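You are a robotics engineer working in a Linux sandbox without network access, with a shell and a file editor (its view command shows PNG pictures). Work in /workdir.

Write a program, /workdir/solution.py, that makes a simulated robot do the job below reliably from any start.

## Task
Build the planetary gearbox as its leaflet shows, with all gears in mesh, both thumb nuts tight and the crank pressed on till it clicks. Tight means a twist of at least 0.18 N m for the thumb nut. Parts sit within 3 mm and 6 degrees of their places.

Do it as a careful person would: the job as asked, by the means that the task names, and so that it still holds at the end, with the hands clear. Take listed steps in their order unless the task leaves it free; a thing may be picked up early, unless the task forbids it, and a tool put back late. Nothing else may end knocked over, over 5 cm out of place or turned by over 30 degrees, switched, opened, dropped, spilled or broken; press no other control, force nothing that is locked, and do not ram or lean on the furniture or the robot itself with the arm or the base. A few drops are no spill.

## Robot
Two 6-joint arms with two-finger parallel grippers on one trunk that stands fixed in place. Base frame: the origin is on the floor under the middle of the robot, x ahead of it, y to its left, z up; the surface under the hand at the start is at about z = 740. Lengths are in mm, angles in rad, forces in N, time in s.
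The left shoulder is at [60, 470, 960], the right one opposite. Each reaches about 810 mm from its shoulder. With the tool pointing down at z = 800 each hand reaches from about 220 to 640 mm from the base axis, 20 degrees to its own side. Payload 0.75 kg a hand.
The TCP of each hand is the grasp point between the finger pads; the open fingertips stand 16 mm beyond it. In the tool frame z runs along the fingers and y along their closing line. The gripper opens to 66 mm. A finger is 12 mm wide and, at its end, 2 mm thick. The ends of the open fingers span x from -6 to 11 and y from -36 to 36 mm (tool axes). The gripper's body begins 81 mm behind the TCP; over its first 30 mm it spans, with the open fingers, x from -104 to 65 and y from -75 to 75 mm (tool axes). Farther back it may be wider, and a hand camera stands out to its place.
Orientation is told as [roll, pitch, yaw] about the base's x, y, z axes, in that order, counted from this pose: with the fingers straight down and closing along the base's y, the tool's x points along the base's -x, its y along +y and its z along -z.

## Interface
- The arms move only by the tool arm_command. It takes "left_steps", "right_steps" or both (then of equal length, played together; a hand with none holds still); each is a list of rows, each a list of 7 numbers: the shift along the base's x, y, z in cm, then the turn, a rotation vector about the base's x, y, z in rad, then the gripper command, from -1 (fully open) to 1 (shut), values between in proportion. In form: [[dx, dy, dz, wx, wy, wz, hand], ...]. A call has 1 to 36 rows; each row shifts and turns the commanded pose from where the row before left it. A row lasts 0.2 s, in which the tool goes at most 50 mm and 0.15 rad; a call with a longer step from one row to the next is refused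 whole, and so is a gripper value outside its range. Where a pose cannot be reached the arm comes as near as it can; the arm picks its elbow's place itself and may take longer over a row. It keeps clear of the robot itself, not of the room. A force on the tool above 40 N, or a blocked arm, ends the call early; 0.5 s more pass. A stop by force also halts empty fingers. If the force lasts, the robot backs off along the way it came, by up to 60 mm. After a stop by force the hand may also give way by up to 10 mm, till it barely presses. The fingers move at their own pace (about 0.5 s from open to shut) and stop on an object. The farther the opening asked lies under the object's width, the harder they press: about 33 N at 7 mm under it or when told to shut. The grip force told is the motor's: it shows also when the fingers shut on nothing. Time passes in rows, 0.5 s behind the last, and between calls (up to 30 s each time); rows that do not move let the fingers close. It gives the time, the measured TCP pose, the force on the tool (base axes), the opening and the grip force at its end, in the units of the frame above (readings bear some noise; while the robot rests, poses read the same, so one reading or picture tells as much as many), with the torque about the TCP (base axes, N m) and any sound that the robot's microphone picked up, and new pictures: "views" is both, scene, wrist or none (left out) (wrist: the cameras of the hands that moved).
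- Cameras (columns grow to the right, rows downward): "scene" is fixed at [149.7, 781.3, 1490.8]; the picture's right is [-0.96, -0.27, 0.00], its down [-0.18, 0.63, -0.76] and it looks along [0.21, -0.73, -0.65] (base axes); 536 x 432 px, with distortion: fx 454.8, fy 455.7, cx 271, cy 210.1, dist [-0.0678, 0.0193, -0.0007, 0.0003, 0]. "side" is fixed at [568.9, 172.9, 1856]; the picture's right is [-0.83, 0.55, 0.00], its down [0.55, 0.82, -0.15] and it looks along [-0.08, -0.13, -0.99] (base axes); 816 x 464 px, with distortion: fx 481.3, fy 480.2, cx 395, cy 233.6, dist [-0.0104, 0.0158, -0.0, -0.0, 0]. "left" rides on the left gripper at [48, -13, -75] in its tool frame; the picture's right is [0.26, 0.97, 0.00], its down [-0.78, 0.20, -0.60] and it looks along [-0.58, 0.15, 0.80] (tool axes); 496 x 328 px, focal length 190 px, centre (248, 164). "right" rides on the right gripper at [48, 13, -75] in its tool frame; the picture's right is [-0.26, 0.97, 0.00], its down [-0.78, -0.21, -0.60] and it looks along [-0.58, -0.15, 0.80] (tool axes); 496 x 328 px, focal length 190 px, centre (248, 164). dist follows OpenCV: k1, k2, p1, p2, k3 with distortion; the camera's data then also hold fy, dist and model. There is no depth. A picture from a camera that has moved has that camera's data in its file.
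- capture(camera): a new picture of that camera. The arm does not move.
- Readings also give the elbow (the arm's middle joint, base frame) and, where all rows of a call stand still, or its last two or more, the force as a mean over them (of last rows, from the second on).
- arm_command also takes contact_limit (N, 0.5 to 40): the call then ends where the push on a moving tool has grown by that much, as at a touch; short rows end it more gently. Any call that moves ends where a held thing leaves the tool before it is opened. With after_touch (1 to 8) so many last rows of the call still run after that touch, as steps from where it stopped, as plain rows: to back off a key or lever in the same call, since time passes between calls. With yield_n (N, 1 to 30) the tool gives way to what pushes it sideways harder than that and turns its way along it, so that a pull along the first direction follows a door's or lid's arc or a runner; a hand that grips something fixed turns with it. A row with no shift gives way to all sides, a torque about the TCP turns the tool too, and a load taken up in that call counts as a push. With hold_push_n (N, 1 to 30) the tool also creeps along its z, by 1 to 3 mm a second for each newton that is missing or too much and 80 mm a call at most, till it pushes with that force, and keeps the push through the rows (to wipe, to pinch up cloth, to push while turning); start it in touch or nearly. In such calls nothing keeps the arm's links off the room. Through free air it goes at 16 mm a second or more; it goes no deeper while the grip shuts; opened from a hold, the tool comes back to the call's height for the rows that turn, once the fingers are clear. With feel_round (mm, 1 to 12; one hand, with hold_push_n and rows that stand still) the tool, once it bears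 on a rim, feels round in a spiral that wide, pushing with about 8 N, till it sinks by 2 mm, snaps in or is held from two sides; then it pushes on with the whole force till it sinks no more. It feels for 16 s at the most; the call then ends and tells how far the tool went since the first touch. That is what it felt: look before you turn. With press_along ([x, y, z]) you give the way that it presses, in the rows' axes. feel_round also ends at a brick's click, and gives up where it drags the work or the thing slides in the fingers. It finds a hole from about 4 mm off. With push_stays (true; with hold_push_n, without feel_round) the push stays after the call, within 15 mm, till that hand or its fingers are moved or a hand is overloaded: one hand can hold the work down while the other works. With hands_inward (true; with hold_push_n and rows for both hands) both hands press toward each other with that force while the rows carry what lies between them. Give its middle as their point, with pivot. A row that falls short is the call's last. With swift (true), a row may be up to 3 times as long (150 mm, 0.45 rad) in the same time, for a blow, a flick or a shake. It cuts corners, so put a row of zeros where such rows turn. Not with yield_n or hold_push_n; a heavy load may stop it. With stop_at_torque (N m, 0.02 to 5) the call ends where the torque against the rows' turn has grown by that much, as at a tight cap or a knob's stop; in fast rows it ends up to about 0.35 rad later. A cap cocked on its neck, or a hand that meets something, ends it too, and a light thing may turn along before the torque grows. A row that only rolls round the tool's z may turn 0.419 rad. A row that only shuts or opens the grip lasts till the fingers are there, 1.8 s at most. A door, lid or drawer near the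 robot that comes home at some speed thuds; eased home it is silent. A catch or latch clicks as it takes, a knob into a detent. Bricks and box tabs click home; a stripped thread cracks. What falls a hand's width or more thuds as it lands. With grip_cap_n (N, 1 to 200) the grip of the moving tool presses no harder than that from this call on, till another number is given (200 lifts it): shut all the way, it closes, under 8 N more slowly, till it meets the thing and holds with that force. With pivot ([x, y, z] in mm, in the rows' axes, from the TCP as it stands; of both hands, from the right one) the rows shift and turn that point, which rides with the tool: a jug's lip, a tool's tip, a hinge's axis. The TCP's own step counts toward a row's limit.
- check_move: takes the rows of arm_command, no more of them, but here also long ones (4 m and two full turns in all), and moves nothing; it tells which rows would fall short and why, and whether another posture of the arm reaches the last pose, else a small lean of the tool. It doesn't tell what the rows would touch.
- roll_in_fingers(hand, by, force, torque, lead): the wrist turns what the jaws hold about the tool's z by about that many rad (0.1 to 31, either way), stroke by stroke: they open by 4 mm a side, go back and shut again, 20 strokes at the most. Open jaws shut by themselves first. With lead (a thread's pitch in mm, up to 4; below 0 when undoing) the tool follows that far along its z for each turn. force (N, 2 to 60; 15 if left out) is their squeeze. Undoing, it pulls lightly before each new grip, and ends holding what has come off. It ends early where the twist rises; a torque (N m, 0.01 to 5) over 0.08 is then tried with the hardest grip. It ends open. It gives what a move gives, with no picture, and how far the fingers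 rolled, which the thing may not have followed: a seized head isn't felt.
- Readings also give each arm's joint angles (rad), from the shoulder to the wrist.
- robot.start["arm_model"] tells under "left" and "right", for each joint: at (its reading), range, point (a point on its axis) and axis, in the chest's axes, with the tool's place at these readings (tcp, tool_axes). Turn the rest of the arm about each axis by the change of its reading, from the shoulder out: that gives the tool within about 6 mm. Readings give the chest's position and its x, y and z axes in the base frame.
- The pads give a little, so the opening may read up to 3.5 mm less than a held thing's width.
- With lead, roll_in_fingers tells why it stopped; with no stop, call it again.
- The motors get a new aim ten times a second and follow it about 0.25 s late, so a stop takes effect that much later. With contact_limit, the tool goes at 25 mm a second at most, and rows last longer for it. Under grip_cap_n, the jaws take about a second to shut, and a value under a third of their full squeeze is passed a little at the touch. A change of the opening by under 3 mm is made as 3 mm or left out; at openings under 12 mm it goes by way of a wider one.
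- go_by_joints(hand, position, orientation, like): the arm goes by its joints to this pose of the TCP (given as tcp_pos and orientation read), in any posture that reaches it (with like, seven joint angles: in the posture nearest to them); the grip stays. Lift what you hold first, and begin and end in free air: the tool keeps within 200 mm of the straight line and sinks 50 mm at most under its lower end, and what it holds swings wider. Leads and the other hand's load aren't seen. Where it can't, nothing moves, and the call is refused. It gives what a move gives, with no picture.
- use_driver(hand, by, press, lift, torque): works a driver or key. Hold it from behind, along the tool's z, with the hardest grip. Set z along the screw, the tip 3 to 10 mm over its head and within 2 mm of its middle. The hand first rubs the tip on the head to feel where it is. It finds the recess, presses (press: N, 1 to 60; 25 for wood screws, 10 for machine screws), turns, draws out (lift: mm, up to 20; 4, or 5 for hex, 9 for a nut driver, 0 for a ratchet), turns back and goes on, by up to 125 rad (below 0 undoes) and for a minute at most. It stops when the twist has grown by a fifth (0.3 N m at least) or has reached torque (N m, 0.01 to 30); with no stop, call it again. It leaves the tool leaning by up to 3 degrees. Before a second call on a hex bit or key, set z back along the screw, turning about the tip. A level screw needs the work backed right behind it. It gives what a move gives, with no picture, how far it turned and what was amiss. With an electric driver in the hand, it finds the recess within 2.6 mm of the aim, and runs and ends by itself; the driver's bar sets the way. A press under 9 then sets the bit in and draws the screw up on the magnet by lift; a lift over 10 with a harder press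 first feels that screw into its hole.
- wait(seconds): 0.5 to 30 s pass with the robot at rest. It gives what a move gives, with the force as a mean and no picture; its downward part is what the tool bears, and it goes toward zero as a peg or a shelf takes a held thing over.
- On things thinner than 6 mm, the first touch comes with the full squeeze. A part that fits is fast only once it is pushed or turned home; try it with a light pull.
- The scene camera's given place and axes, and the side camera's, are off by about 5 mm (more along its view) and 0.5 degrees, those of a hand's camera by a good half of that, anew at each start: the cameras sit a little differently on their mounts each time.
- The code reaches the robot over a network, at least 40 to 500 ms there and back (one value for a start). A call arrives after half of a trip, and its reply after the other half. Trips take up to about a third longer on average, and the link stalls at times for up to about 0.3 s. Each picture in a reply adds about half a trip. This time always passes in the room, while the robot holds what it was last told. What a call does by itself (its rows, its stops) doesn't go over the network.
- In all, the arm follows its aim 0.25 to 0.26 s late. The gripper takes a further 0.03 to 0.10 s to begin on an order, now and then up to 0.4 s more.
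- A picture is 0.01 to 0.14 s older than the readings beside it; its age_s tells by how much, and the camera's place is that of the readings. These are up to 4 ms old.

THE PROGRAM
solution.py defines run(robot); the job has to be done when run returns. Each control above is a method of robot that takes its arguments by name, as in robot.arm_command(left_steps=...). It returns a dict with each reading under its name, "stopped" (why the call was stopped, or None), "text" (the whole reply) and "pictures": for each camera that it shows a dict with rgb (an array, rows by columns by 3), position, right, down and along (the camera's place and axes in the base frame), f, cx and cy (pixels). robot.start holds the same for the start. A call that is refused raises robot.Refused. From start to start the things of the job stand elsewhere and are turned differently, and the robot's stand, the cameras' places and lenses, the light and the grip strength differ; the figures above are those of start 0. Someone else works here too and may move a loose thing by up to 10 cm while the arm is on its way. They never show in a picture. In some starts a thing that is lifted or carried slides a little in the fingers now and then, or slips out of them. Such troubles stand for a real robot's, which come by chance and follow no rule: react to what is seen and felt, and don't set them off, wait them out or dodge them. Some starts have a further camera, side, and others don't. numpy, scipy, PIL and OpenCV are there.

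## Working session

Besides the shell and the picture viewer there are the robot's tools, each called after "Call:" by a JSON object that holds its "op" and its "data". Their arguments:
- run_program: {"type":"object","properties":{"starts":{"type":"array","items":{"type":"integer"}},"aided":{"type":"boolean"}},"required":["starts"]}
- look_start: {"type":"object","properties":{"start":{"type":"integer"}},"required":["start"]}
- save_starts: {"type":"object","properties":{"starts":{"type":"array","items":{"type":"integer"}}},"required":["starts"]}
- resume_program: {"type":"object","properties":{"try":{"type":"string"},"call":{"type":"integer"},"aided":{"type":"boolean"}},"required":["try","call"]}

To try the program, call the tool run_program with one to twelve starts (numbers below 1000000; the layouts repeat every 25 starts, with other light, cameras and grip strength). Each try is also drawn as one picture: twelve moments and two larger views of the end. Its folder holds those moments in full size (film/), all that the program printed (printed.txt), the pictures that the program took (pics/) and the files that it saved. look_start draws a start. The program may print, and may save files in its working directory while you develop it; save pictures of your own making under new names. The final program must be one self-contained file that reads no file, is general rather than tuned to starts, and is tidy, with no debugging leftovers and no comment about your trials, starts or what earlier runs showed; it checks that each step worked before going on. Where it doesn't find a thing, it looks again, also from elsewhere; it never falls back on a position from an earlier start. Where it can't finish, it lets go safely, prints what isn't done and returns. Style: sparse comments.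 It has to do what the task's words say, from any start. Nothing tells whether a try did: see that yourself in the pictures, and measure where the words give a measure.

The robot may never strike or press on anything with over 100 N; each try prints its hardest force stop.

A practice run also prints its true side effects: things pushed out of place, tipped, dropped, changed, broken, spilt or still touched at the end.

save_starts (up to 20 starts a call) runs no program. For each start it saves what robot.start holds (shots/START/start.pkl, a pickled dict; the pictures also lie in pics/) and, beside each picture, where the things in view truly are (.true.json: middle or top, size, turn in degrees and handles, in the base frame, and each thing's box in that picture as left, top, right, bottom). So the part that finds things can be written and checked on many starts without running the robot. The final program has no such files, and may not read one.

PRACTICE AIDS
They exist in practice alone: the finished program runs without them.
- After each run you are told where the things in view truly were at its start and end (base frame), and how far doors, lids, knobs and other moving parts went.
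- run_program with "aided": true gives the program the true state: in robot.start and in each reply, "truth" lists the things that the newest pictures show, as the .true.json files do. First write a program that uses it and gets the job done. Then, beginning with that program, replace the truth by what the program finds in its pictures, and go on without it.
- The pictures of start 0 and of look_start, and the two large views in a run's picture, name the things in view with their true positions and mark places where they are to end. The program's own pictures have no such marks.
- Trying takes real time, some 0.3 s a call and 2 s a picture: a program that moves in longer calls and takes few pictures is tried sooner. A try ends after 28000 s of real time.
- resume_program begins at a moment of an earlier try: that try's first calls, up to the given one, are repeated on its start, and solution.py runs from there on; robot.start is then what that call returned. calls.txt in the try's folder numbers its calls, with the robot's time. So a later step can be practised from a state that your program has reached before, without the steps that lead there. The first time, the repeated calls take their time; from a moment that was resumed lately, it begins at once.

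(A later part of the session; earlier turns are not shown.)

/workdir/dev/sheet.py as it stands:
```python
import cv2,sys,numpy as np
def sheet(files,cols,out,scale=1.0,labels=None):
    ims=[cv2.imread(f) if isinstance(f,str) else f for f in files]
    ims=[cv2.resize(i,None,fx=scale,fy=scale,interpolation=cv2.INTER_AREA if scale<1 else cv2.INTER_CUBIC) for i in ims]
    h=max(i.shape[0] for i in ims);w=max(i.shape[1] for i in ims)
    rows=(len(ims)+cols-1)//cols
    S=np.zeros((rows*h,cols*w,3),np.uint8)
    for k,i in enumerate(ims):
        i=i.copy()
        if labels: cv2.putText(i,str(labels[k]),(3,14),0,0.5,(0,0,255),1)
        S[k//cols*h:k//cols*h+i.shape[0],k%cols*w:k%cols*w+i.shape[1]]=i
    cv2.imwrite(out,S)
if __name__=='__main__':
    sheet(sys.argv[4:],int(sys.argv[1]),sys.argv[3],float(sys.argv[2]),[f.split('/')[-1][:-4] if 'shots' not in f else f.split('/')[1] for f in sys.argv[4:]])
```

```bash
cd /workdir; ls runs/003_start0 runs/003_start0/pics runs/003_start0/film; head -c 2500 runs/003_start0/printed.txt; cat runs/003_start0/calls.txt | cut -c1-200; python3 -c "
import pickle
L=pickle.load(open('runs/003_start0/log.pkl','rb'))
print(L[3]['text'])
print(L[3]['truth'])
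"
```

```text
runs/003_start0:
calls.txt
film
film.png
log.pkl
pics
printed.txt
solution.py

runs/003_start0/film:
00_0s.png
01_0s.png
02_7s.png
03_7s.png
04_7s.png
05_13s.png
06_13s.png
07_19s.png
08_19s.png
09_19s.png
10_22s.png
11_22s.png

runs/003_start0/pics:
000_left.json
000_left.png
000_right.json
000_right.png
000_scene.json
000_scene.png
000_side.json
000_side.png
001_right.json
001_right.png
002_left.json
002_left.png
003_left.json
003_left.png
005_left.json
005_left.png
006_left.json
006_left.png
007_left.json
007_left.png
008_left.json
008_left.png
009_left.json
009_left.png
011_left.json
011_left.png
012_left.json
012_left.png
013_left.json
013_left.png
014_left.json
014_left.png
016_left.json
016_left.png
017_left.json
017_left.png
/workdir/runs/003_start0 ['Refused', 'start']
[{'name': 'gearbox base', 'centre': [432.0, 120.0, 786.0], 'size': [156.0, 110.0, 92.0], 'yaw': -90.0, 'tilt': 0, 'foot_top_z': [740.0, 832.0]}, {'name': 'thrust bearing', 'centre': [404.0, -177.0, 744.0], 'size': [24.0, 24.0, 9.0], 'yaw': -72.0, 'tilt': 0, 'foot_top_z': [740.0, 749.0]}, {'name': 'pulley carrier', 'centre': [567.0, -28.0, 755.0], 'size': [61.0, 70.0, 30.0], 'yaw': -41.0, 'tilt': 0, 'foot_top_z': [740.0, 770.0]}, {'name': 'geared carrier', 'centre': [349.0, -84.0, 756.0], 'size': [61.0, 70.0, 33.0], 'yaw': -170.0, 'tilt': 0, 'foot_top_z': [740.0, 773.0]}, {'name': 'ring gear', 'centre': [511.0, 329.0, 750.0], 'size': [141.0, 108.0, 20.0], 'yaw': -87.0, 'tilt': 0, 'foot_top_z': [740.0, 760.0]}, {'name': 'ring gear', 'centre': [329.0, 327.0, 750.0], 'size': [141.0, 108.0, 20.0], 'yaw': 179.0, 'tilt': 0, 'foot_top_z': [740.0, 760.0]}, {'name': 'planet gear', 'centre': [304.0, -246.0, 747.0], 'size': [34.0, 34.0, 14.0], 'yaw': 129.0, 'tilt': 0, 'foot_top_z': [740.0, 754.0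]}, {'name': 'planet gear', 'centre': [427.0, -34.0, 747.0], 'size': [34.0, 34.0, 14.0], 'yaw': 115.0, 'tilt': 0, 'foot_top_z': [740.0, 754.0]}, {'name': 'planet gear', 'centre': [262.0, -144.0, 747.0], 'size': [34.0, 34.0, 14.0], 'yaw': -36.0, 'tilt': 0, 'foot_top_z': [740.0, 754.0]}, {'name': 'planet gear', 'centre': [700.0, -245.0, 747.0], 'size': [34.0, 34.0, 14.0], 'yaw': 43.0, 'tilt': 0, 'foot_top_z': [740.0, 754.0]}, {'name': 'planet gear', 'centre': [539.0, 105.0, 747.0], 'size': [34.0, 34.0, 14.0], 'yaw': -149.0, 'tilt': 0, 'foot_top_z': [740.0, 754.0]}, {'name': 'planet gear', 'centre': [510.0, -313.0, 747.0], 'size': [34.0, 34.0, 14.0], 'yaw': -107.0, 'tilt': 0, 'foot_top_z': [740.0, 754.0]}, {'name': 'sun gear', 'centre': [266.0, -53.0, 758.0], 'size': [34.0, 34.0, 36.0], 'yaw': -27.0, 'tilt': 0, 'foot_top_z': [740.0, 776.0]}, {'name': 'bridge bar', 'centre': [277.0, 58.0, 744.0], 'size': [144.0, 36.0, 8.0], 'yaw': -34.0, 'tilt': 0, 'foot_top_z': [740.0, 748.0]}, {'name': 'thumb nut', 'centre': [601.0, 404.0, 747.0], 'size': [26.0, 26.0, 14.0], 'yaw': -176.0, 'tilt': 0, 'foot_top_z': [740.0, 754.0]}, {'name': 'thumb nut', 'centre': [616.0, 120.0, 747.0], 'size': [26.0, 26.0, 14.0], 'yaw': 6.0, 'tilt': 0, 'foot_top_z': [740.0, 754.0]}]
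[300, -400, 1000] [0, 0, 0] [297.0, -399.3, 1002.6] [0.007, 0.009, 0.0] None 0.9500293731689453
[560, 120, 1010] [0, -0.7, 0] [555.7, 117.5, 1005.7] [0.007, -0.684, -0.019] None 0.8701918121 2.5 s arm_command
2 4.8 s arm_command
3 6.8 s arm_command
4 7.9 s arm_command
5 9.0 s arm_command
6 10.0 s arm_command
7 11.7 s arm_command
8 13.1 s arm_command
9 14.6 s arm_command
10 16.1 s arm_command
11 17.6 s arm_command
12 19.0 s arm_command
13 20.5 s arm_command
14 22.0 s arm_command
t: 7.9
left_tcp_pos: [686.3, 145.9, 1021.8]
left_orientation: [-0.015, -0.773, -0.229]
left_ft_force: [-2.7, 1.5, -0.6]
left_ft_torque: [-0.03, -0.06, 0.01]
left_gripper_width: 65.9
left_finger_force: 0.0
left_joint angles: [0.532, 1.004, 0.0, 0.248, -0.213, 1.145, 0.307]
left_elbow: [306.0, 324.9, 1070.9]
left hand out of reach, approached as far as the arm can: row 1 (row 1: the arm is stretched; short by 28.0 mm and 0.0 rad)
right_tcp_pos: [296.2, -399.5, 1002.0]
right_orientation: [0.009, 0.009, 0.002]
right_ft_force: [3.5, 1.1, 0.3]
right_ft_torque: [-0.06, -0.01, -0.04]
right_gripper_width: 65.9
right_finger_force: 0.1
right_joint angles: [0.281, -0.346, 0.0, 2.121, 0.01, 1.374, 0.276]
right_elbow: [16.2, -482.8, 1261.9]
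left joints allow a turn about the tool's z of: [3.316, -2.618]
chest position: [-0.2, 0.1, 960.0]
chest axes: [[1.0, 0.0, 0.0], [0.0, 1.0, 0.0], [0.0, 0.0, 1.0]]
[{'name': 'gearbox base', 'centre': [432.0, 120.0, 786.0], 'size': [156.0, 110.0, 92.0], 'yaw': -90.0, 'tilt': 0, 'foot_top_z': [740.0, 832.0]}, {'name': 'thrust bearing', 'centre': [404.0, -177.0, 744.0], 'size': [24.0, 24.0, 9.0], 'yaw': -72.0, 'tilt': 0, 'foot_top_z': [740.0, 749.0]}, {'name': 'pulley carrier', 'centre': [567.0, -28.0, 755.0], 'size': [61.0, 70.0, 30.0], 'yaw': -41.0, 'tilt': 0, 'foot_top_z': [740.0, 770.0]}, {'name': 'geared carrier', 'centre': [349.0, -84.0, 756.0], 'size': [61.0, 70.0, 33.0], 'yaw': -170.0, 'tilt': 0, 'foot_top_z': [740.0, 773.0]}, {'name': 'ring gear', 'centre': [511.0, 329.0, 750.0], 'size': [141.0, 108.0, 20.0], 'yaw': -87.0, 'tilt': 0, 'foot_top_z': [740.0, 760.0]}, {'name': 'ring gear', 'centre': [329.0, 327.0, 750.0], 'size': [141.0, 108.0, 20.0], 'yaw': 179.0, 'tilt': 0, 'foot_top_z': [740.0, 760.0]}, {'name': 'planet gear', 'centre': [304.0, -246.0, 747.0], 'size': [34.0, 34.0, 14.0], 'yaw': 129.0, 'tilt': 0, 'foot_top_z': [740.0, 754.0]}, {'name': 'planet gear', 'centre': [427.0, -34.0, 747.0], 'size': [34.0, 34.0, 14.0], 'yaw': 115.0, 'tilt': 0, 'foot_top_z': [740.0, 754.0]}, {'name': 'planet gear', 'centre': [262.0, -144.0, 747.0], 'size': [34.0, 34.0, 14.0], 'yaw': -36.0, 'tilt': 0, 'foot_top_z': [740.0, 754.0]}, {'name': 'planet gear', 'centre': [700.0, -245.0, 747.0], 'size': [34.0, 34.0, 14.0], 'yaw': 43.0, 'tilt': 0, 'foot_top_z': [740.0, 754.0]}, {'name': 'planet gear', 'centre': [539.0, 105.0, 747.0], 'size': [34.0, 34.0, 14.0], 'yaw': -149.0, 'tilt': 0, 'foot_top_z': [740.0, 754.0]}, {'name': 'planet gear', 'centre': [510.0, -313.0, 747.0], 'size': [34.0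, 34.0, 14.0], 'yaw': -107.0, 'tilt': 0, 'foot_top_z': [740.0, 754.0]}, {'name': 'sun gear', 'centre': [266.0, -53.0, 758.0], 'size': [34.0, 34.0, 36.0], 'yaw': -27.0, 'tilt': 0, 'foot_top_z': [740.0, 776.0]}, {'name': 'bridge bar', 'centre': [277.0, 58.0, 744.0], 'size': [144.0, 36.0, 8.0], 'yaw': -34.0, 'tilt': 0, 'foot_top_z': [740.0, 748.0]}, {'name': 'thumb nut', 'centre': [601.0, 404.0, 747.0], 'size': [26.0, 26.0, 14.0], 'yaw': -176.0, 'tilt': 0, 'foot_top_z': [740.0, 754.0]}, {'name': 'thumb nut', 'centre': [616.0, 120.0, 747.0], 'size': [26.0, 26.0, 14.0], 'yaw': 6.0, 'tilt': 0, 'foot_top_z': [740.0, 754.0]}]
```

View /workdir/runs/003_start0/film.png

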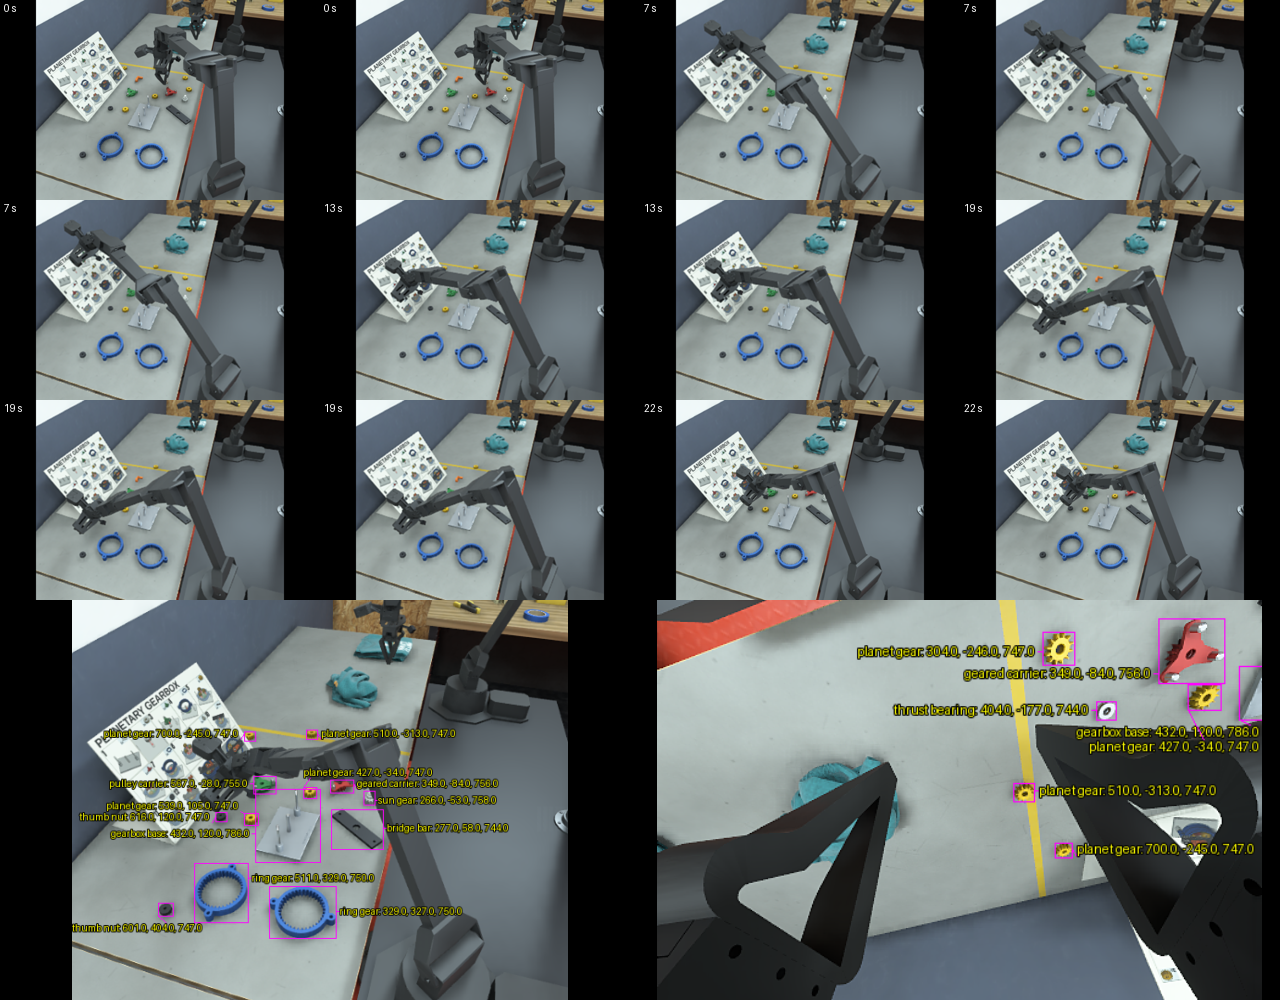

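```bash
cd /workdir; python3 - <<'E'
import cv2,sys
sys.path.insert(0,'dev')
from sheet import sheet
ims=[cv2.imread(f'runs/003_start0/pics/{n}_left.png')[::-1,::-1] for n in ('002','003','008','017')]
sheet(ims,2,'dev/v/a.png',1.8)
E
```

```text
(no output)
```

View /workdir/dev/v/a.png

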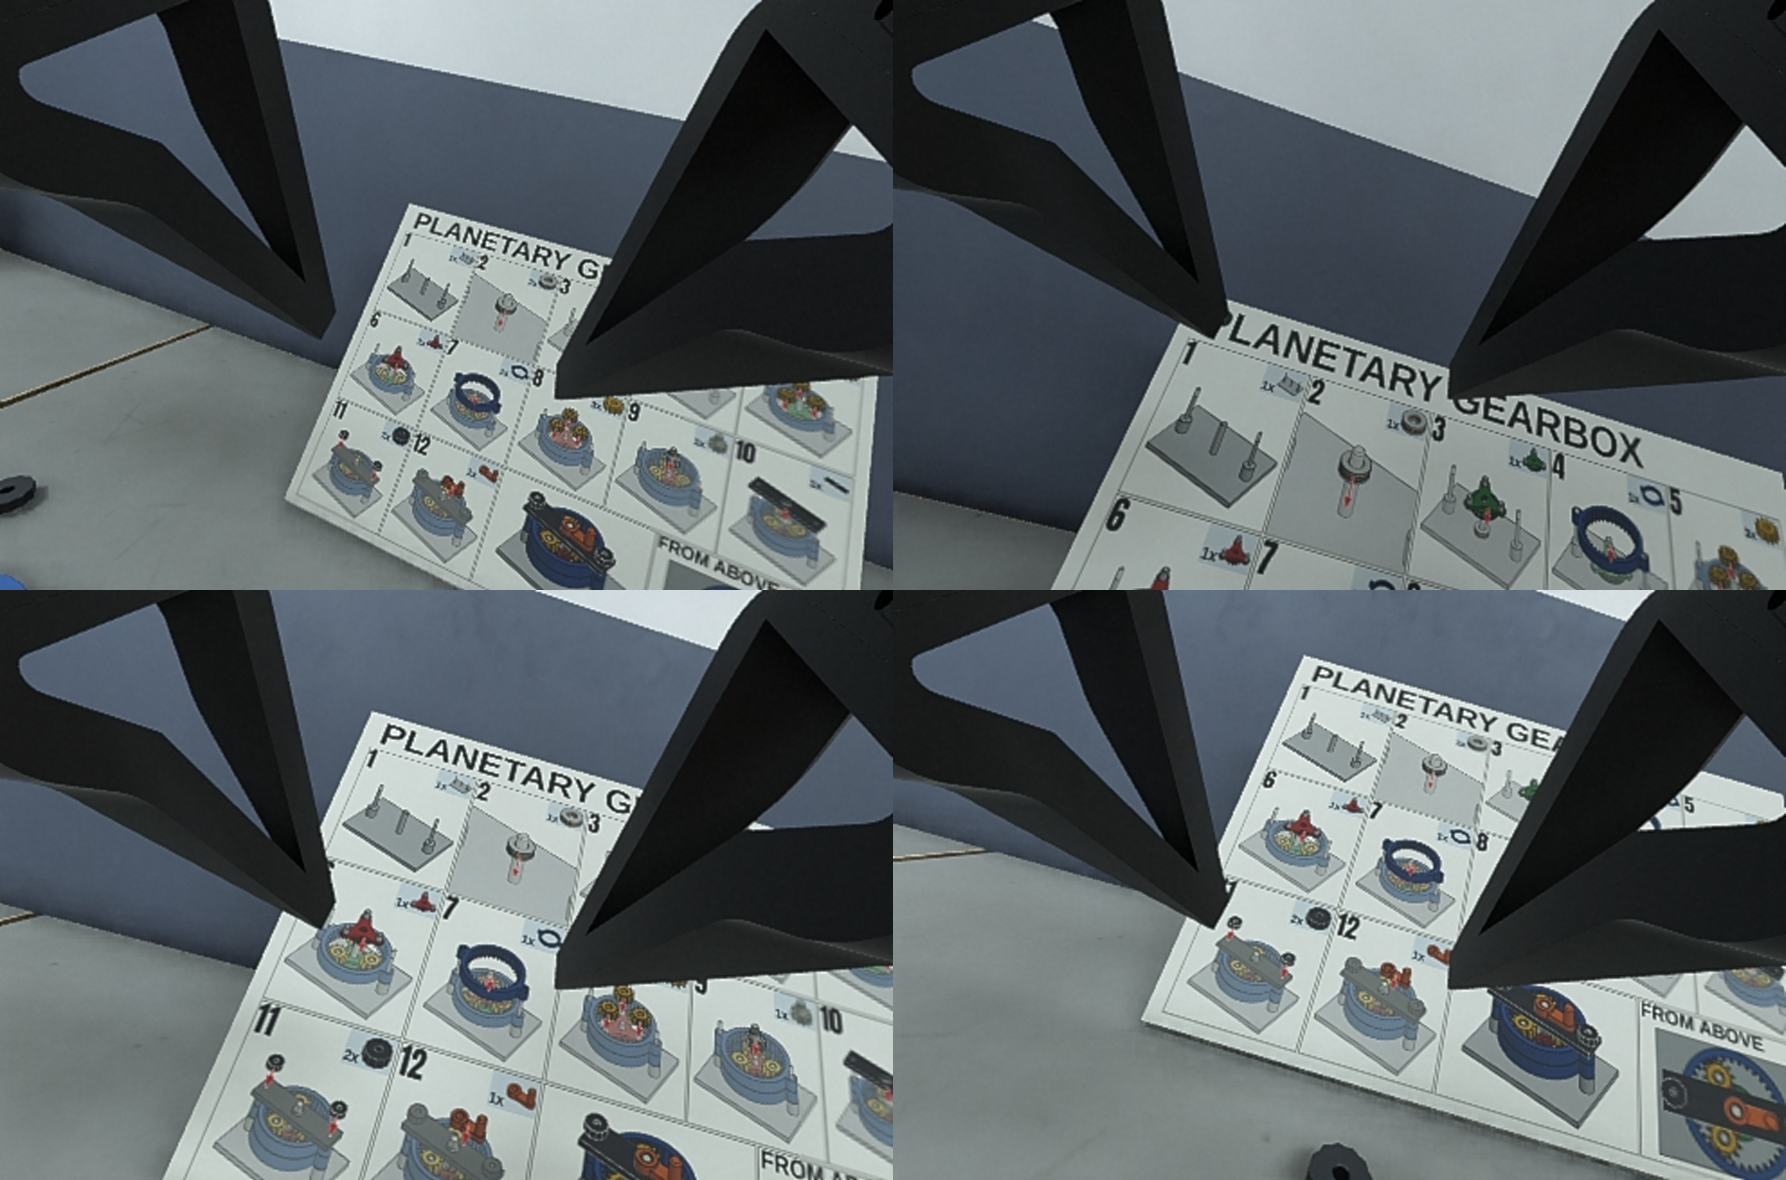

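```bash
cd /workdir; cat > dev/kin.py <<'E'
import numpy as np
from scipy.spatial.transform import Rotation as Rot
R0=np.diag([-1.,1,-1])
def rv(w): return Rot.from_rotvec(w).as_matrix()
def Rx(a): return rv([a,0,0])
def Ry(a): return rv([0,a,0])
def Rz(a): return rv([0,0,a])
def tool_R(e): return Rot.from_euler('xyz',e).as_matrix()@R0
SH={'left':np.array([60,470,960.]),'right':np.array([60,-470,960.])}
SG={'left':-1,'right':1}
def fk(h,q):
    s=SG[h]
    R=Rz(s*q[0])@Ry(q[1]); p=SH[h]+R@[60,0,300]
    R=R@Ry(q[2]); p=p+R@[0,0,300]
    R=R@Rz(s*q[3])@Ry(q[4])@Rz(s*q[5])
    return p+R@[0,0,200],R
if __name__=='__main__':
    import pickle
    L=pickle.load(open('runs/003_start0/log.pkl','rb'))
    for r in L[:8]:
        for h in SH:
            q=np.delete(r[h+'_joint angles'],2);p,R=fk(h,q)
            print(h,(p-r[h+'_tcp_pos']).round(1),Rot.from_matrix(R@tool_R(r[h+'_orientation']).T).as_rotvec().round(3))
E
python3 dev/kin.py
```

```text
left [-0.4 -0.4 -0.4] [-0.     0.002 -0.001]
right [ 0.1  0.3 -0.2] [0.    0.002 0.002]
left [ 0.1 -0.5 -0.4] [ 0.001  0.001 -0.002]
right [ 0.3 -0.3 -0.4] [-0.002  0.001  0.001]
left [ 0.4 -0.1 -0.6] [-0.    -0.001 -0.001]
right [ 0.5 -0.2 -0.3] [-0.002  0.001  0.001]
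left [ 0.3 -0.  -0.5] [ 0.     0.    -0.002]
right [ 0.6 -0.1 -0.3] [-0.002  0.001  0.001]
left [ 0.4  0.  -1.3] [ 0.002  0.002 -0.001]
right [ 0.5 -0.1  0.1] [-0.001 -0.     0.001]
left [-0.2 -0.8 -1.6] [ 0.     0.002 -0.002]
right [ 0.4 -0.2 -0.2] [-0.002  0.001  0.001]
left [ 0.4 -0.3  0.2] [ 0.001  0.    -0.002]
right [ 0.4  0.3 -0.1] [0.    0.001 0.001]
left [ 0.7  0.5 -0.2] [0.001 0.001 0.001]
right [ 0.4  0.4 -0.3] [0.    0.001 0.001]
```

```bash
cd /workdir; cat > dev/x_lib.py <<'E'
import numpy as np, os, pickle, time
from scipy.spatial.transform import Rotation as Rot
R0=np.diag([-1.,1,-1])
def rv(w): return Rot.from_rotvec(w).as_matrix()
def lg(R): return Rot.from_matrix(R).as_rotvec()
def Rx(a): return rv([a,0,0])
def Ry(a): return rv([0,a,0])
def Rz(a): return rv([0,0,a])
def tool_R(e): return Rot.from_euler('xyz',e).as_matrix()@R0
np.set_printoptions(precision=3,suppress=True,linewidth=200)
LOG=[]
class Arm:
    def __init__(s,robot,h):
        s.robot,s.h=robot,h; s.take(robot.start); s.g=1-2*min(1,robot.start[h+'_gripper_width']/65.9); s.cp,s.cR=s.p.copy(),s.R.copy()
    def take(s,r):
        h=s.h; s.r=r; s.p=np.array(r[h+'_tcp_pos']); s.R=tool_R(r[h+'_orientation']); s.f=np.array(r[h+'_ft_force']); s.w=r[h+'_gripper_width']; s.q=np.delete(r[h+'_joint angles'],2)
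    def step(s,d=(0,0,0),w=(0,0,0),g=None,n=None,still=0,tag='',**kw):
        if g is not None: s.g=g
        d=np.array(d,float);w=np.array(w,float)
        n=n or int(max(np.linalg.norm(d)/35,np.linalg.norm(w)/0.12))+1
        rows=[[*(d/n/10),*(w/n),s.g]]*n+[[0,0,0,0,0,0,s.g]]*still
        r=s.robot.arm_command(**{s.h+'_steps':rows},**kw)
        s.cp=s.cp+d; s.cR=rv(w)@s.cR; s.take(r); r['tag']=tag; r['hand']=s.h; r['cp']=s.cp.copy(); r['cR']=s.cR.copy(); LOG.append(r)
        if r['stopped'] or 'reach' in r['text']: print('  !',r['stopped'],[l for l in r['text'].split('\n') if 'reach' in l])
        return r
    def go(s,p,R=None,**kw):
        R=s.R if R is None else R
        return s.step(np.array(p)-s.p,lg(R@s.R.T),**kw)
    def snap(s,tag='',cam=None):
        r=s.robot.capture(camera=cam or s.h); r['tag']=tag; r['hand']=s.h; LOG.append(r); return r
def dump(): pickle.dump(LOG,open('log.pkl','wb'))
E
cat > dev/x1.py <<'E'
def run(robot):
    L=Arm(robot,'left');Rr=Arm(robot,'right')
    Rr.go([300,-400,1000],R0)
    L.go([400,150,900],R0)
    def show(t): print(t,'err',(L.p-L.cp).round(1),np.degrees(lg(L.R@L.cR.T)).round(2),'p',L.p,'f',L.f,'t',L.r['t'])
    show('go')
    for i in range(3): L.step(still=2);show('still')
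    for ax in range(3):
        for sg,n in((1,8),(-1,12),(1,4)):
            for i in range(n):
                d=np.zeros(3);d[ax]=sg; L.step(d);show(f'{ax} {sg}')
    r=robot.capture(camera='left');print(r.keys(),r['text'])
    # decaying wiggle
    for amp in (8,5):
      for k in range(3):
        L.step([15*(k-1),10,-10*(k-1)]);show('go')
        rows=[];prev=np.zeros(3)
        for j in range(8):
            a=amp*(1-j/8)*(-1)**j*np.array([1,0.6,1.]);rows.append([*((a-prev)/10),0,0,0,-1]);prev=a
        rows.append([*(-prev/10),0,0,0,-1])
        L.take(robot.arm_command(left_steps=rows));show('wig')
    dump()
E
cat dev/x_lib.py dev/x1.py > solution.py
```

```text
(no output)
```

Call:
{"op": "run_program", "data": {"starts": [0]}}

```text
start 0: the program ran to its end; ended at 98 s after 90 calls; force stops 0; side effects: none; picture: runs/004_start0/film.png
truly, at the start (base frame, mm): gearbox base middle [432.0, 120.0, 786.0], turned -90.0 degrees; thrust bearing middle [404.0, -177.0, 744.0], turned -72.0 degrees; pulley carrier middle [567.0, -28.0, 755.0], turned -41.0 degrees; geared carrier middle [349.0, -84.0, 756.0], turned -170.0 degrees; ring gear middle [511.0, 329.0, 750.0], turned -87.0 degrees; ring gear middle [329.0, 327.0, 750.0], turned 179.0 degrees; planet gear middle [304.0, -246.0, 747.0], turned 129.0 degrees; planet gear middle [427.0, -34.0, 747.0], turned 115.0 degrees; planet gear middle [262.0, -144.0, 747.0], turned -36.0 degrees; planet gear middle [700.0, -245.0, 747.0], turned 43.0 degrees; planet gear middle [539.0, 105.0, 747.0], turned -149.0 degrees; planet gear middle [510.0, -313.0, 747.0], turned -107.0 degrees; sun gear middle [266.0, -53.0, 758.0], turned -27.0 degrees; bridge bar middle [277.0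, 58.0, 744.0], turned -34.0 degrees; thumb nut middle [601.0, 404.0, 747.0], turned -176.0 degrees; thumb nut middle [616.0, 120.0, 747.0], turned 6.0 degrees
truly, at the end (base frame, mm): gearbox base middle [432.0, 120.0, 786.0], turned -90.0 degrees; thrust bearing middle [404.0, -177.0, 744.0], turned -72.0 degrees; pulley carrier middle [567.0, -28.0, 755.0], turned -41.0 degrees; geared carrier middle [349.0, -84.0, 756.0], turned -170.0 degrees; ring gear middle [511.0, 329.0, 750.0], turned -87.0 degrees; ring gear middle [329.0, 327.0, 750.0], turned 179.0 degrees; planet gear middle [304.0, -246.0, 747.0], turned 129.0 degrees; planet gear middle [427.0, -34.0, 747.0], turned 115.0 degrees; planet gear middle [262.0, -144.0, 747.0], turned -36.0 degrees; planet gear middle [700.0, -245.0, 747.0], turned 43.0 degrees; planet gear middle [539.0, 105.0, 747.0], turned -149.0 degrees; planet gear middle [510.0, -313.0, 747.0], turned -107.0 degrees; sun gear middle [266.0, -53.0, 758.0], turned -27.0 degrees; bridge bar middle [277.0, 58.0, 744.0], turned -34.0 degrees; thumb nut middle [601.0, 404.0, 747.0], turned -176.0 degrees; thumb nut middle [616.0, 120.0, 747.0], turned 6.0 degrees
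52.1 903. ] f [ 0.3  0.3 -0.2] t 63.7
2 -1 err [-2.   1.3 -1.9] [0.11 0.52 0.11] p [398.  151.3 903.1] f [ 1.9 -2.5 -0.4] t 64.7
2 -1 err [-1.6  0.9 -0.9] [-0.    0.4   0.11] p [398.4 150.9 903.1] f [ 3.2 -3.9  0. ] t 65.6
2 -1 err [-1.3  0.5  0.1] [-0.11  0.23  0.11] p [398.7 150.5 903.1] f [ 2.4 -2.5 -0.1] t 66.5
2 -1 err [-1.   0.2  1.1] [-0.17  0.11  0.11] p [399.  150.2 903.1] f [ 2.4 -1.6  0.7] t 67.5
2 -1 err [-0.8  0.   2. ] [-0.29  0.11  0.11] p [399.2 150.  903. ] f [ 1.7 -1.4  1.4] t 68.4
2 -1 err [-0.5  0.   2.3] [-0.4  -0.    0.06] p [399.5 150.  902.3] f [ 2.4 -2.9  0.8] t 69.3
2 -1 err [-0.4 -0.1  3.2] [-0.4  -0.    0.06] p [399.6 149.9 902.2] f [-1.4  0.1  1.5] t 70.3
2 -1 err [-0.2 -0.3  4. ] [-0.52 -0.11  0.06] p [399.8 149.7 902. ] f [ 2.1 -0.9  1.4] t 71.3
2 -1 err [-0.2 -0.7  4.9] [-0.52 -0.17  0.11] p [399.8 149.3 901.9] f [ 1.  -1.3  1.2] t 72.2
2 -1 err [ 0.  -0.9  5.5] [-0.63 -0.29  0.11] p [400.  149.1 901.5] f [ 0.8 -0.5  2. ] t 73.1
2 1 err [-0.2 -0.4  3.9] [-0.52 -0.17  0.11] p [399.8 149.6 900.9] f [-2.4  1.3  0.1] t 74.1
2 1 err [-0.5 -0.1  2.8] [-0.4  -0.11  0.11] p [399.5 149.9 900.8] f [-2.1  1.4  0.3] t 75.1
2 1 err [-0.7  0.2  1.6] [-0.4  -0.    0.11] p [399.3 150.2 900.6] f [-0.6 -0.2  0. ] t 76.0
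2 1 err [-1.1  0.5  0.6] [-0.17  0.11  0.11] p [398.9 150.5 900.6] f [-0.4  1.4  0.6] t 76.9
dict_keys(['stopped', 'text', 'taken', 'pictures']) taken
go err [ 1.7  2.  -5.6] [0.23 0.57 0.11] p [386.7 162.  904.4] f [ 5.  -4.6 -0.9] t 78.2
wig err [-1.3  0.9 -3.7] [ 0.29  0.69 -0.  ] p [383.7 160.9 906.3] f [ 4.3 -5.2 -0.6] t 80.8
go err [-1.8 -1.9 -4.2] [ 0.17  0.63 -0.12] p [383.2 168.1 905.8] f [ 5.9 -5.   0. ] t 81.7
wig err [-1.4  2.2 -3.5] [0.29 0.69 0.17] p [383.6 172.2 906.5] f [ 2.2 -1.  -2.5] t 84.3
go err [-3.3  3.   5. ] [-0.11  0.29  0.11] p [396.7 183.  905. ] f [-4.   3.8 -0.6] t 85.3
wig err [-0.3  2.9  4.1] [-0.4  -0.    0.11] p [399.7 182.9 904.1] f [-1.   0.8  0.3] t 87.8
go err [ 1.   3.4 -2.5] [0.11 0.57 0.23] p [386.  193.4 907.5] f [ 5.6 -4.3  0.2] t 88.8
wig err [-1.1  3.4 -3.1] [0.23 0.69 0.23] p [383.9 193.4 906.9] f [ 2.2 -1.8 -0.8] t 91.3
go err [-1.8 -2.1 -2.4] [ 0.12  0.57 -0.12] p [383.2 197.9 907.6] f [ 5.6 -4.4 -0.1] t 92.3
wig err [-2.5  2.5 -2.7] [0.23 0.69 0.11] p [382.5 202.5 907.3] f [ 3.7 -1.7 -0.8] t 94.8
go err [-6.3  1.3  4. ] [-0.17  0.17  0.  ] p [393.7 211.3 904. ] f [-3.4  1.9  1.1] t 95.7
wig err [-2.7  1.6  3.6] [-0.4   0.06  0.11] p [397.3 211.6 903.6] f [-2.9  1.7  1.2] t 98.3
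```

```bash
cd /workdir; cat $(ls -d runs/* | tail -1)/printed.txt | cut -c1-140
```

```text
go err [0.2 0.5 6.8] [-0.63 -0.4   0.11] p [400.2 150.5 906.8] f [ 0.9 -0.3  1.4] t 4.0
still err [0.1 0.4 6.5] [-0.57 -0.29  0.11] p [400.1 150.4 906.5] f [ 0.2 -1.3  1.1] t 5.4
still err [0.  0.5 6.2] [-0.57 -0.29  0.11] p [400.  150.5 906.2] f [ 0.3 -0.7  1.7] t 6.7
still err [-0.2  0.8  5.6] [-0.46 -0.29  0.11] p [399.8 150.8 905.6] f [-0.8 -0.2  1.8] t 8.1
0 1 err [-1.2  0.9  5.1] [-0.46 -0.23  0.11] p [399.8 150.9 905.1] f [-1.3  0.7  0.7] t 9.1
0 1 err [-2.3  1.1  3.2] [-0.29 -0.    0.11] p [399.7 151.1 903.2] f [-3.5  2.4 -0.3] t 10.0
0 1 err [-3.2  1.1  2.9] [-0.29 -0.    0.  ] p [399.8 151.1 902.9] f [-3.8  2.9  0.7] t 10.9
0 1 err [-4.3  1.1  2.2] [-0.11  0.11  0.  ] p [399.7 151.1 902.2] f [-5.6  4.4  0. ] t 11.9
0 1 err [-5.1  1.   1.8] [-0.11  0.17 -0.11] p [399.9 151.  901.8] f [-5.2  3.7 -0.4] t 12.9
0 1 err [-4.6  1.2  1.1] [-0.11  0.23 -0.17] p [401.4 151.2 901.1] f [-5.1  3.9  0.8] t 13.8
0 1 err [-4.7  0.6  1.6] [-0.23  0.11 -0.17] p [402.3 150.6 901.6] f [-4.3  3.5 -0.6] t 14.8
0 1 err [-4.8  0.2  1.9] [-0.23  0.11 -0.17] p [403.2 150.2 901.9] f [-5.   3.  -0.5] t 15.7
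0 -1 err [-3.4  0.   1.9] [-0.23  0.11 -0.17] p [403.6 150.  901.9] f [-0.9  1.9  0.6] t 16.6
0 -1 err [-2.3  0.   1.8] [-0.23  0.11 -0.17] p [403.7 150.  901.8] f [ 0.2 -0.6 -0.3] t 17.6
0 -1 err [-1.6  0.   1.4] [-0.29  0.   -0.23] p [403.4 150.  901.4] f [ 1.9 -2.9  0.2] t 18.5
0 -1 err [-0.6  0.1  1.2] [-0.29  0.   -0.11] p [403.4 150.1 901.2] f [ 2.8 -1.2  0.2] t 19.5
0 -1 err [0.1 0.3 0.9] [-0.23  0.11 -0.11] p [403.1 150.3 900.9] f [ 1.8 -2.   1.5] t 20.5
0 -1 err [ 0.4  1.  -0.8] [-0.11  0.23 -0.06] p [402.4 151.  899.2] f [ 4.8 -2.1 -0.2] t 21.4
0 -1 err [ 1.1  1.4 -1.4] [-0.11  0.29  0.  ] p [402.1 151.4 898.6] f [ 3.5 -2.9  1.2] t 22.4
0 -1 err [ 0.7  2.5 -3.2] [0.11 0.4  0.11] p [400.7 152.5 896.8] f [ 5.  -3.9  0.7] t 23.3
0 -1 err [ 0.9  2.6 -3.9] [0.17 0.52 0.11] p [399.9 152.6 896.1] f [ 5.3 -3.9 -1.2] t 24.3
0 -1 err [ 0.8  2.4 -3.9] [0.17 0.63 0.11] p [398.8 152.4 896.1] f [ 5.1 -4.2 -0.7] t 25.2
0 -1 err [ 0.4  3.1 -5. ] [0.29 0.75 0.11] p [397.4 153.1 895. ] f [ 6.2 -5.4 -0.6] t 26.1
0 -1 err [ 0.4  3.1 -4.7] [0.29 0.63 0.11] p [396.4 153.1 895.3] f [ 5.9 -5.1 -1.3] t 27.1
0 1 err [-0.7  3.1 -4.7] [0.29 0.63 0.11] p [396.3 153.1 895.3] f [ 4.3 -4.2 -0.4] t 28.1
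0 1 err [-1.8  3.1 -4.6] [0.29 0.63 0.11] p [396.2 153.1 895.4] f [ 1.7 -0.8 -1.9] t 29.0
0 1 err [-2.8  3.  -4.4] [0.29 0.63 0.11] p [396.2 153.  895.6] f [ 2.1 -2.2 -0.4] t 29.9
0 1 err [-4.1  3.3 -4.3] [0.4  0.75 0.11] p [395.9 153.3 895.7] f [-1.5  1.  -1.9] t 30.9
1 1 err [-4.3  2.4 -4. ] [0.4  0.75 0.11] p [395.7 153.4 896. ] f [-0.3 -0.6 -1.4] t 31.8
1 1 err [-4.2  1.4 -3.8] [0.29 0.69 0.11] p [395.8 153.4 896.2] f [ 0.6 -0.7 -1.1] t 32.8
1 1 err [-4.   0.3 -3.7] [ 0.29  0.57 -0.  ] p [396.  153.3 896.3] f [ 2.1 -4.3 -1.6] t 33.8
1 1 err [-3.9 -0.8 -3.6] [ 0.17  0.63 -0.12] p [396.1 153.2 896.4] f [ 3.9 -3.4 -0.6] t 34.8
1 1 err [-3.3 -1.4 -3.5] [ 0.17  0.63 -0.17] p [396.7 153.6 896.5] f [ 1.9 -3.  -1.2] t 35.7
1 1 err [-3.3 -2.2 -3.7] [ 0.17  0.63 -0.17] p [396.7 153.8 896.3] f [ 4.3 -4.9 -0.7] t 36.6
1 1 err [-2.8 -1.7 -4.6] [ 0.29  0.63 -0.12] p [397.2 155.3 895.4] f [ 4.6 -4.8 -0.6] t 37.6
1 1 err [-3.4 -1.5 -4.3] [ 0.29  0.69 -0.17] p [396.6 156.5 895.7] f [ 4.8 -5.1 -0.9] t 38.6
1 -1 err [-3.2 -0.5 -4.3] [ 0.17  0.63 -0.12] p [396.8 156.5 895.7] f [ 4.4 -4.2 -1.2] t 39.6
1 -1 err [-3.   0.4 -4.2] [ 0.17  0.52 -0.12] p [397.  156.4 895.8] f [ 3.  -2.4  0.1] t 40.5
1 -1 err [-2.9  1.4 -4.1] [ 0.17  0.52 -0.12] p [397.1 156.4 895.9] f [ 0.2 -1.3 -0.3] t 41.5
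1 -1 err [-2.9  2.3 -4. ] [ 0.06  0.52 -0.11] p [397.1 156.3 896. ] f [ 0.  -0.1 -1.6] t 42.4
1 -1 err [-3.1  3.5 -3.9] [ 0.17  0.63 -0.12] p [396.9 156.5 896.1] f [-2.6  2.1 -1.3] t 43.4
1 -1 err [-2.9  4.2 -3.7] [ 0.17  0.63 -0.12] p [397.1 156.2 896.3] f [-1.8  1.9 -0.6] t 44.4
1 -1 err [-1.8  4.2 -1.3] [-0.   0.4  0. ] p [398.2 155.2 898.7] f [-3.6  4.  -1.2] t 45.3
1 -1 err [-1.7  5.  -1.2] [-0.   0.4  0. ] p [398.3 155.  898.8] f [-3.6  3.  -1.7] t 46.3
1 -1 err [-1.6  5.7 -0.6] [-0.    0.4   0.11] p [398.4 154.7 899.4] f [-3.8  3.8 -0.7] t 47.3
1 -1 err [-1.5  5.1  0.6] [-0.11  0.23  0.11] p [398.5 153.1 900.6] f [-4.   4.4  0.2] t 48.3
1 -1 err [-1.7  5.7  0.8] [-0.11  0.23  0.11] p [398.3 152.7 900.8] f [-4.6  3.5 -0.9] t 49.3
1 -1 err [-1.1  4.9  0.9] [-0.23  0.23  0.12] p [398.9 150.9 900.9] f [-5.2  5.9 -1.7] t 50.2
1 1 err [-1.1  3.6  0.9] [-0.23  0.23  0.12] p [398.9 150.6 900.9] f [-2.8  2.2  0. ] t 51.2
1 1 err [-1.1  2.6  0.9] [-0.23  0.23  0.12] p [398.9 150.6 900.9] f [ 2.2 -1.7 -0.5] t 52.2
1 1 err [-1.2  1.6  0.9] [-0.23  0.23  0.12] p [398.8 150.6 900.9] f [ 0.4  0.  -0.3] t 53.1
1 1 err [-1.2  0.7  0.5] [-0.23  0.23  0.12] p [398.8 150.7 900.5] f [ 3.  -3.5  1.7] t 54.0
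2 1 err [-1.3  0.7 -0.6] [-0.23  0.23  0.12] p [398.7 150.7 900.4] f [ 1.8 -0.1 -0.3] t 55.0
2 1 err [-1.6  1.  -1.6] [-0.11  0.29  0.11] p [398.4 151.  900.4] f [-0.4 -0.7 -0.5] t 56.1
2 1 err [-2.1  1.2 -2.8] [-0.    0.4   0.11] p [397.9 151.2 900.2] f [-0.2 -0.7 -1.5] t 57.0
2 1 err [-2.9  2.2 -3.3] [0.29 0.57 0.11] p [397.1 152.2 900.7] f [-2.3  2.7 -2. ] t 58.0
2 1 err [-3.2  2.4 -4.1] [0.29 0.69 0.11] p [396.8 152.4 900.9] f [-1.9  1.  -1.3] t 58.9
2 1 err [-3.5  2.7 -4.8] [0.4  0.8  0.05] p [396.5 152.7 901.2] f [-2.7  1.3 -1.5] t 59.9
2 1 err [-3.2  2.4 -4.8] [0.4  0.8  0.05] p [396.8 152.4 902.2] f [-2.4  1.2 -2.6] t 60.9
2 1 err [-3.2  2.4 -5.5] [0.4  0.92 0.05] p [396.8 152.4 902.5] f [-1.5  2.1 -2.9] t 61.8
2 -1 err [-3.   2.3 -4.1] [0.4  0.8  0.05] p [397.  152.3 902.9] f [-0.8  0.6 -0.8] t 62.8
2 -1 err [-2.9  2.1 -3. ] [0.4  0.8  0.05] p [397.1 152.1 903. ] f [ 0.3  0.3 -0.2] t 63.7
2 -1 err [-2.   1.3 -1.9] [0.11 0.52 0.11] p [398.  151.3 903.1] f [ 1.9 -2.5 -0.4] t 64.7
2 -1 err [-1.6  0.9 -0.9] [-0.    0.4   0.11] p [398.4 150.9 903.1] f [ 3.2 -3.9  0. ] t 65.6
2 -1 err [-1.3  0.5  0.1] [-0.11  0.23  0.11] p [398.7 150.5 903.1] f [ 2.4 -2.5 -0.1] t 66.5
2 -1 err [-1.   0.2  1.1] [-0.17  0.11  0.11] p [399.  150.2 903.1] f [ 2.4 -1.6  0.7] t 67.5
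2 -1 err [-0.8  0.   2. ] [-0.29  0.11  0.11] p [399.2 150.  903. ] f [ 1.7 -1.4  1.4] t 68.4
2 -1 err [-0.5  0.   2.3] [-0.4  -0.    0.06] p [399.5 150.  902.3] f [ 2.4 -2.9  0.8] t 69.3
2 -1 err [-0.4 -0.1  3.2] [-0.4  -0.    0.06] p [399.6 149.9 902.2] f [-1.4  0.1  1.5] t 70.3
2 -1 err [-0.2 -0.3  4. ] [-0.52 -0.11  0.06] p [399.8 149.7 902. ] f [ 2.1 -0.9  1.4] t 71.3
2 -1 err [-0.2 -0.7  4.9] [-0.52 -0.17  0.11] p [399.8 149.3 901.9] f [ 1.  -1.3  1.2] t 72.2
2 -1 err [ 0.  -0.9  5.5] [-0.63 -0.29  0.11] p [400.  149.1 901.5] f [ 0.8 -0.5  2. ] t 73.1
2 1 err [-0.2 -0.4  3.9] [-0.52 -0.17  0.11] p [399.8 149.6 900.9] f [-2.4  1.3  0.1] t 74.1
2 1 err [-0.5 -0.1  2.8] [-0.4  -0.11  0.11] p [399.5 149.9 900.8] f [-2.1  1.4  0.3] t 75.1
2 1 err [-0.7  0.2  1.6] [-0.4  -0.    0.11] p [399.3 150.2 900.6] f [-0.6 -0.2  0. ] t 76.0
2 1 err [-1.1  0.5  0.6] [-0.17  0.11  0.11] p [398.9 150.5 900.6] f [-0.4  1.4  0.6] t 76.9
dict_keys(['stopped', 'text', 'taken', 'pictures']) taken
go err [ 1.7  2.  -5.6] [0.23 0.57 0.11] p [386.7 162.  904.4] f [ 5.  -4.6 -0.9] t 78.2
wig err [-1.3  0.9 -3.7] [ 0.29  0.69 -0.  ] p [383.7 160.9 906.3] f [ 4.3 -5.2 -0.6] t 80.8
go err [-1.8 -1.9 -4.2] [ 0.17  0.63 -0.12] p [383.2 168.1 905.8] f [ 5.9 -5.   0. ] t 81.7
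wig err [-1.4  2.2 -3.5] [0.29 0.69 0.17] p [383.6 172.2 906.5] f [ 2.2 -1.  -2.5] t 84.3
go err [-3.3  3.   5. ] [-0.11  0.29  0.11] p [396.7 183.  905. ] f [-4.   3.8 -0.6] t 85.3
wig err [-0.3  2.9  4.1] [-0.4  -0.    0.11] p [399.7 182.9 904.1] f [-1.   0.8  0.3] t 87.8
go err [ 1.   3.4 -2.5] [0.11 0.57 0.23] p [386.  193.4 907.5] f [ 5.6 -4.3  0.2] t 88.8
wig err [-1.1  3.4 -3.1] [0.23 0.69 0.23] p [383.9 193.4 906.9] f [ 2.2 -1.8 -0.8] t 91.3
go err [-1.8 -2.1 -2.4] [ 0.12  0.57 -0.12] p [383.2 197.9 907.6] f [ 5.6 -4.4 -0.1] t 92.3
wig err [-2.5  2.5 -2.7] [0.23 0.69 0.11] p [382.5 202.5 907.3] f [ 3.7 -1.7 -0.8] t 94.8
go err [-6.3  1.3  4. ] [-0.17  0.17  0.  ] p [393.7 211.3 904. ] f [-3.4  1.9  1.1] t 95.7
wig err [-2.7  1.6  3.6] [-0.4   0.06  0.11] p [397.3 211.6 903.6] f [-2.9  1.7  1.2] t 98.3
```

```bash
cd /workdir; cat > dev/x1.py <<'E'
def run(robot):
    L=Arm(robot,'left');Rr=Arm(robot,'right')
    def orbit(A,name,c,h,views):
        az=np.arctan2(c[1]-(470 if A.h=='left' else -470),c[0]-60)
        for k,(yaw,pitch,back,dz) in enumerate(views):
            R=Rz(az+yaw)@Ry(-pitch)@R0
            p=np.array([c[0],c[1],740+h+dz])+Rz(az+yaw)@[back,0,0]
            if k==0: A.go([*A.p[:2],max(A.p[2],890)]);A.go([p[0],p[1],890],R)
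            A.go(p,R);A.go(p,R,views='wrist',tag=name,still=1)
    V=[(0,0,25,35),(0,0,0,30),(1.0,0,10,30),(-1.0,0,10,30),(-0.5,0.7,-10,25),(0.5,0.7,-10,25),(0,0.9,-15,20)]
    Rr.go([250,-450,1000],R0)
    orbit(L,'base',(432,120),92,[(0,0,40,90),(0,0,20,45),(1,0,30,45),(2,0,30,45),(-1,0,30,45),(-2,0,30,45),(0.7,0.5,-40,30),(0.7,0.8,-70,-20),(0.7,0.8,-40,10)])
    orbit(L,'ring',(329,327),20,[(0,0,50,60),(0,0,20,40),(1,0,30,40),(-1,0,30,40),(0.5,0.7,-40,30),(-0.5,0.7,-40,30)])
    orbit(L,'nut',(601,404),14,V)
    orbit(L,'bridge',(277,58),8,V[:1]+[(1,0,30,60),(-1,0,30,60),(0.5,0.6,-20,30)])
    L.go([*L.p[:2],900]);L.go([250,450,1000],R0)
    orbit(Rr,'planet',(304,-246),14,V)
    orbit(Rr,'bearing',(404,-177),9,V)
    orbit(Rr,'red',(349,-84),33,V)
    orbit(Rr,'sun',(266,-53),36,V)
    orbit(Rr,'green',(567,-28),30,[(0,0.6,-20,30),(0.3,0.7,-20,25),(-0.3,0.7,-20,25),(0,0.9,-35,15)])
    orbit(Rr,'crank',(555,-150),24,V[:1]+V[4:])
    dump()
E
cat dev/x_lib.py dev/x1.py > solution.py
```

```text
(no output)
```

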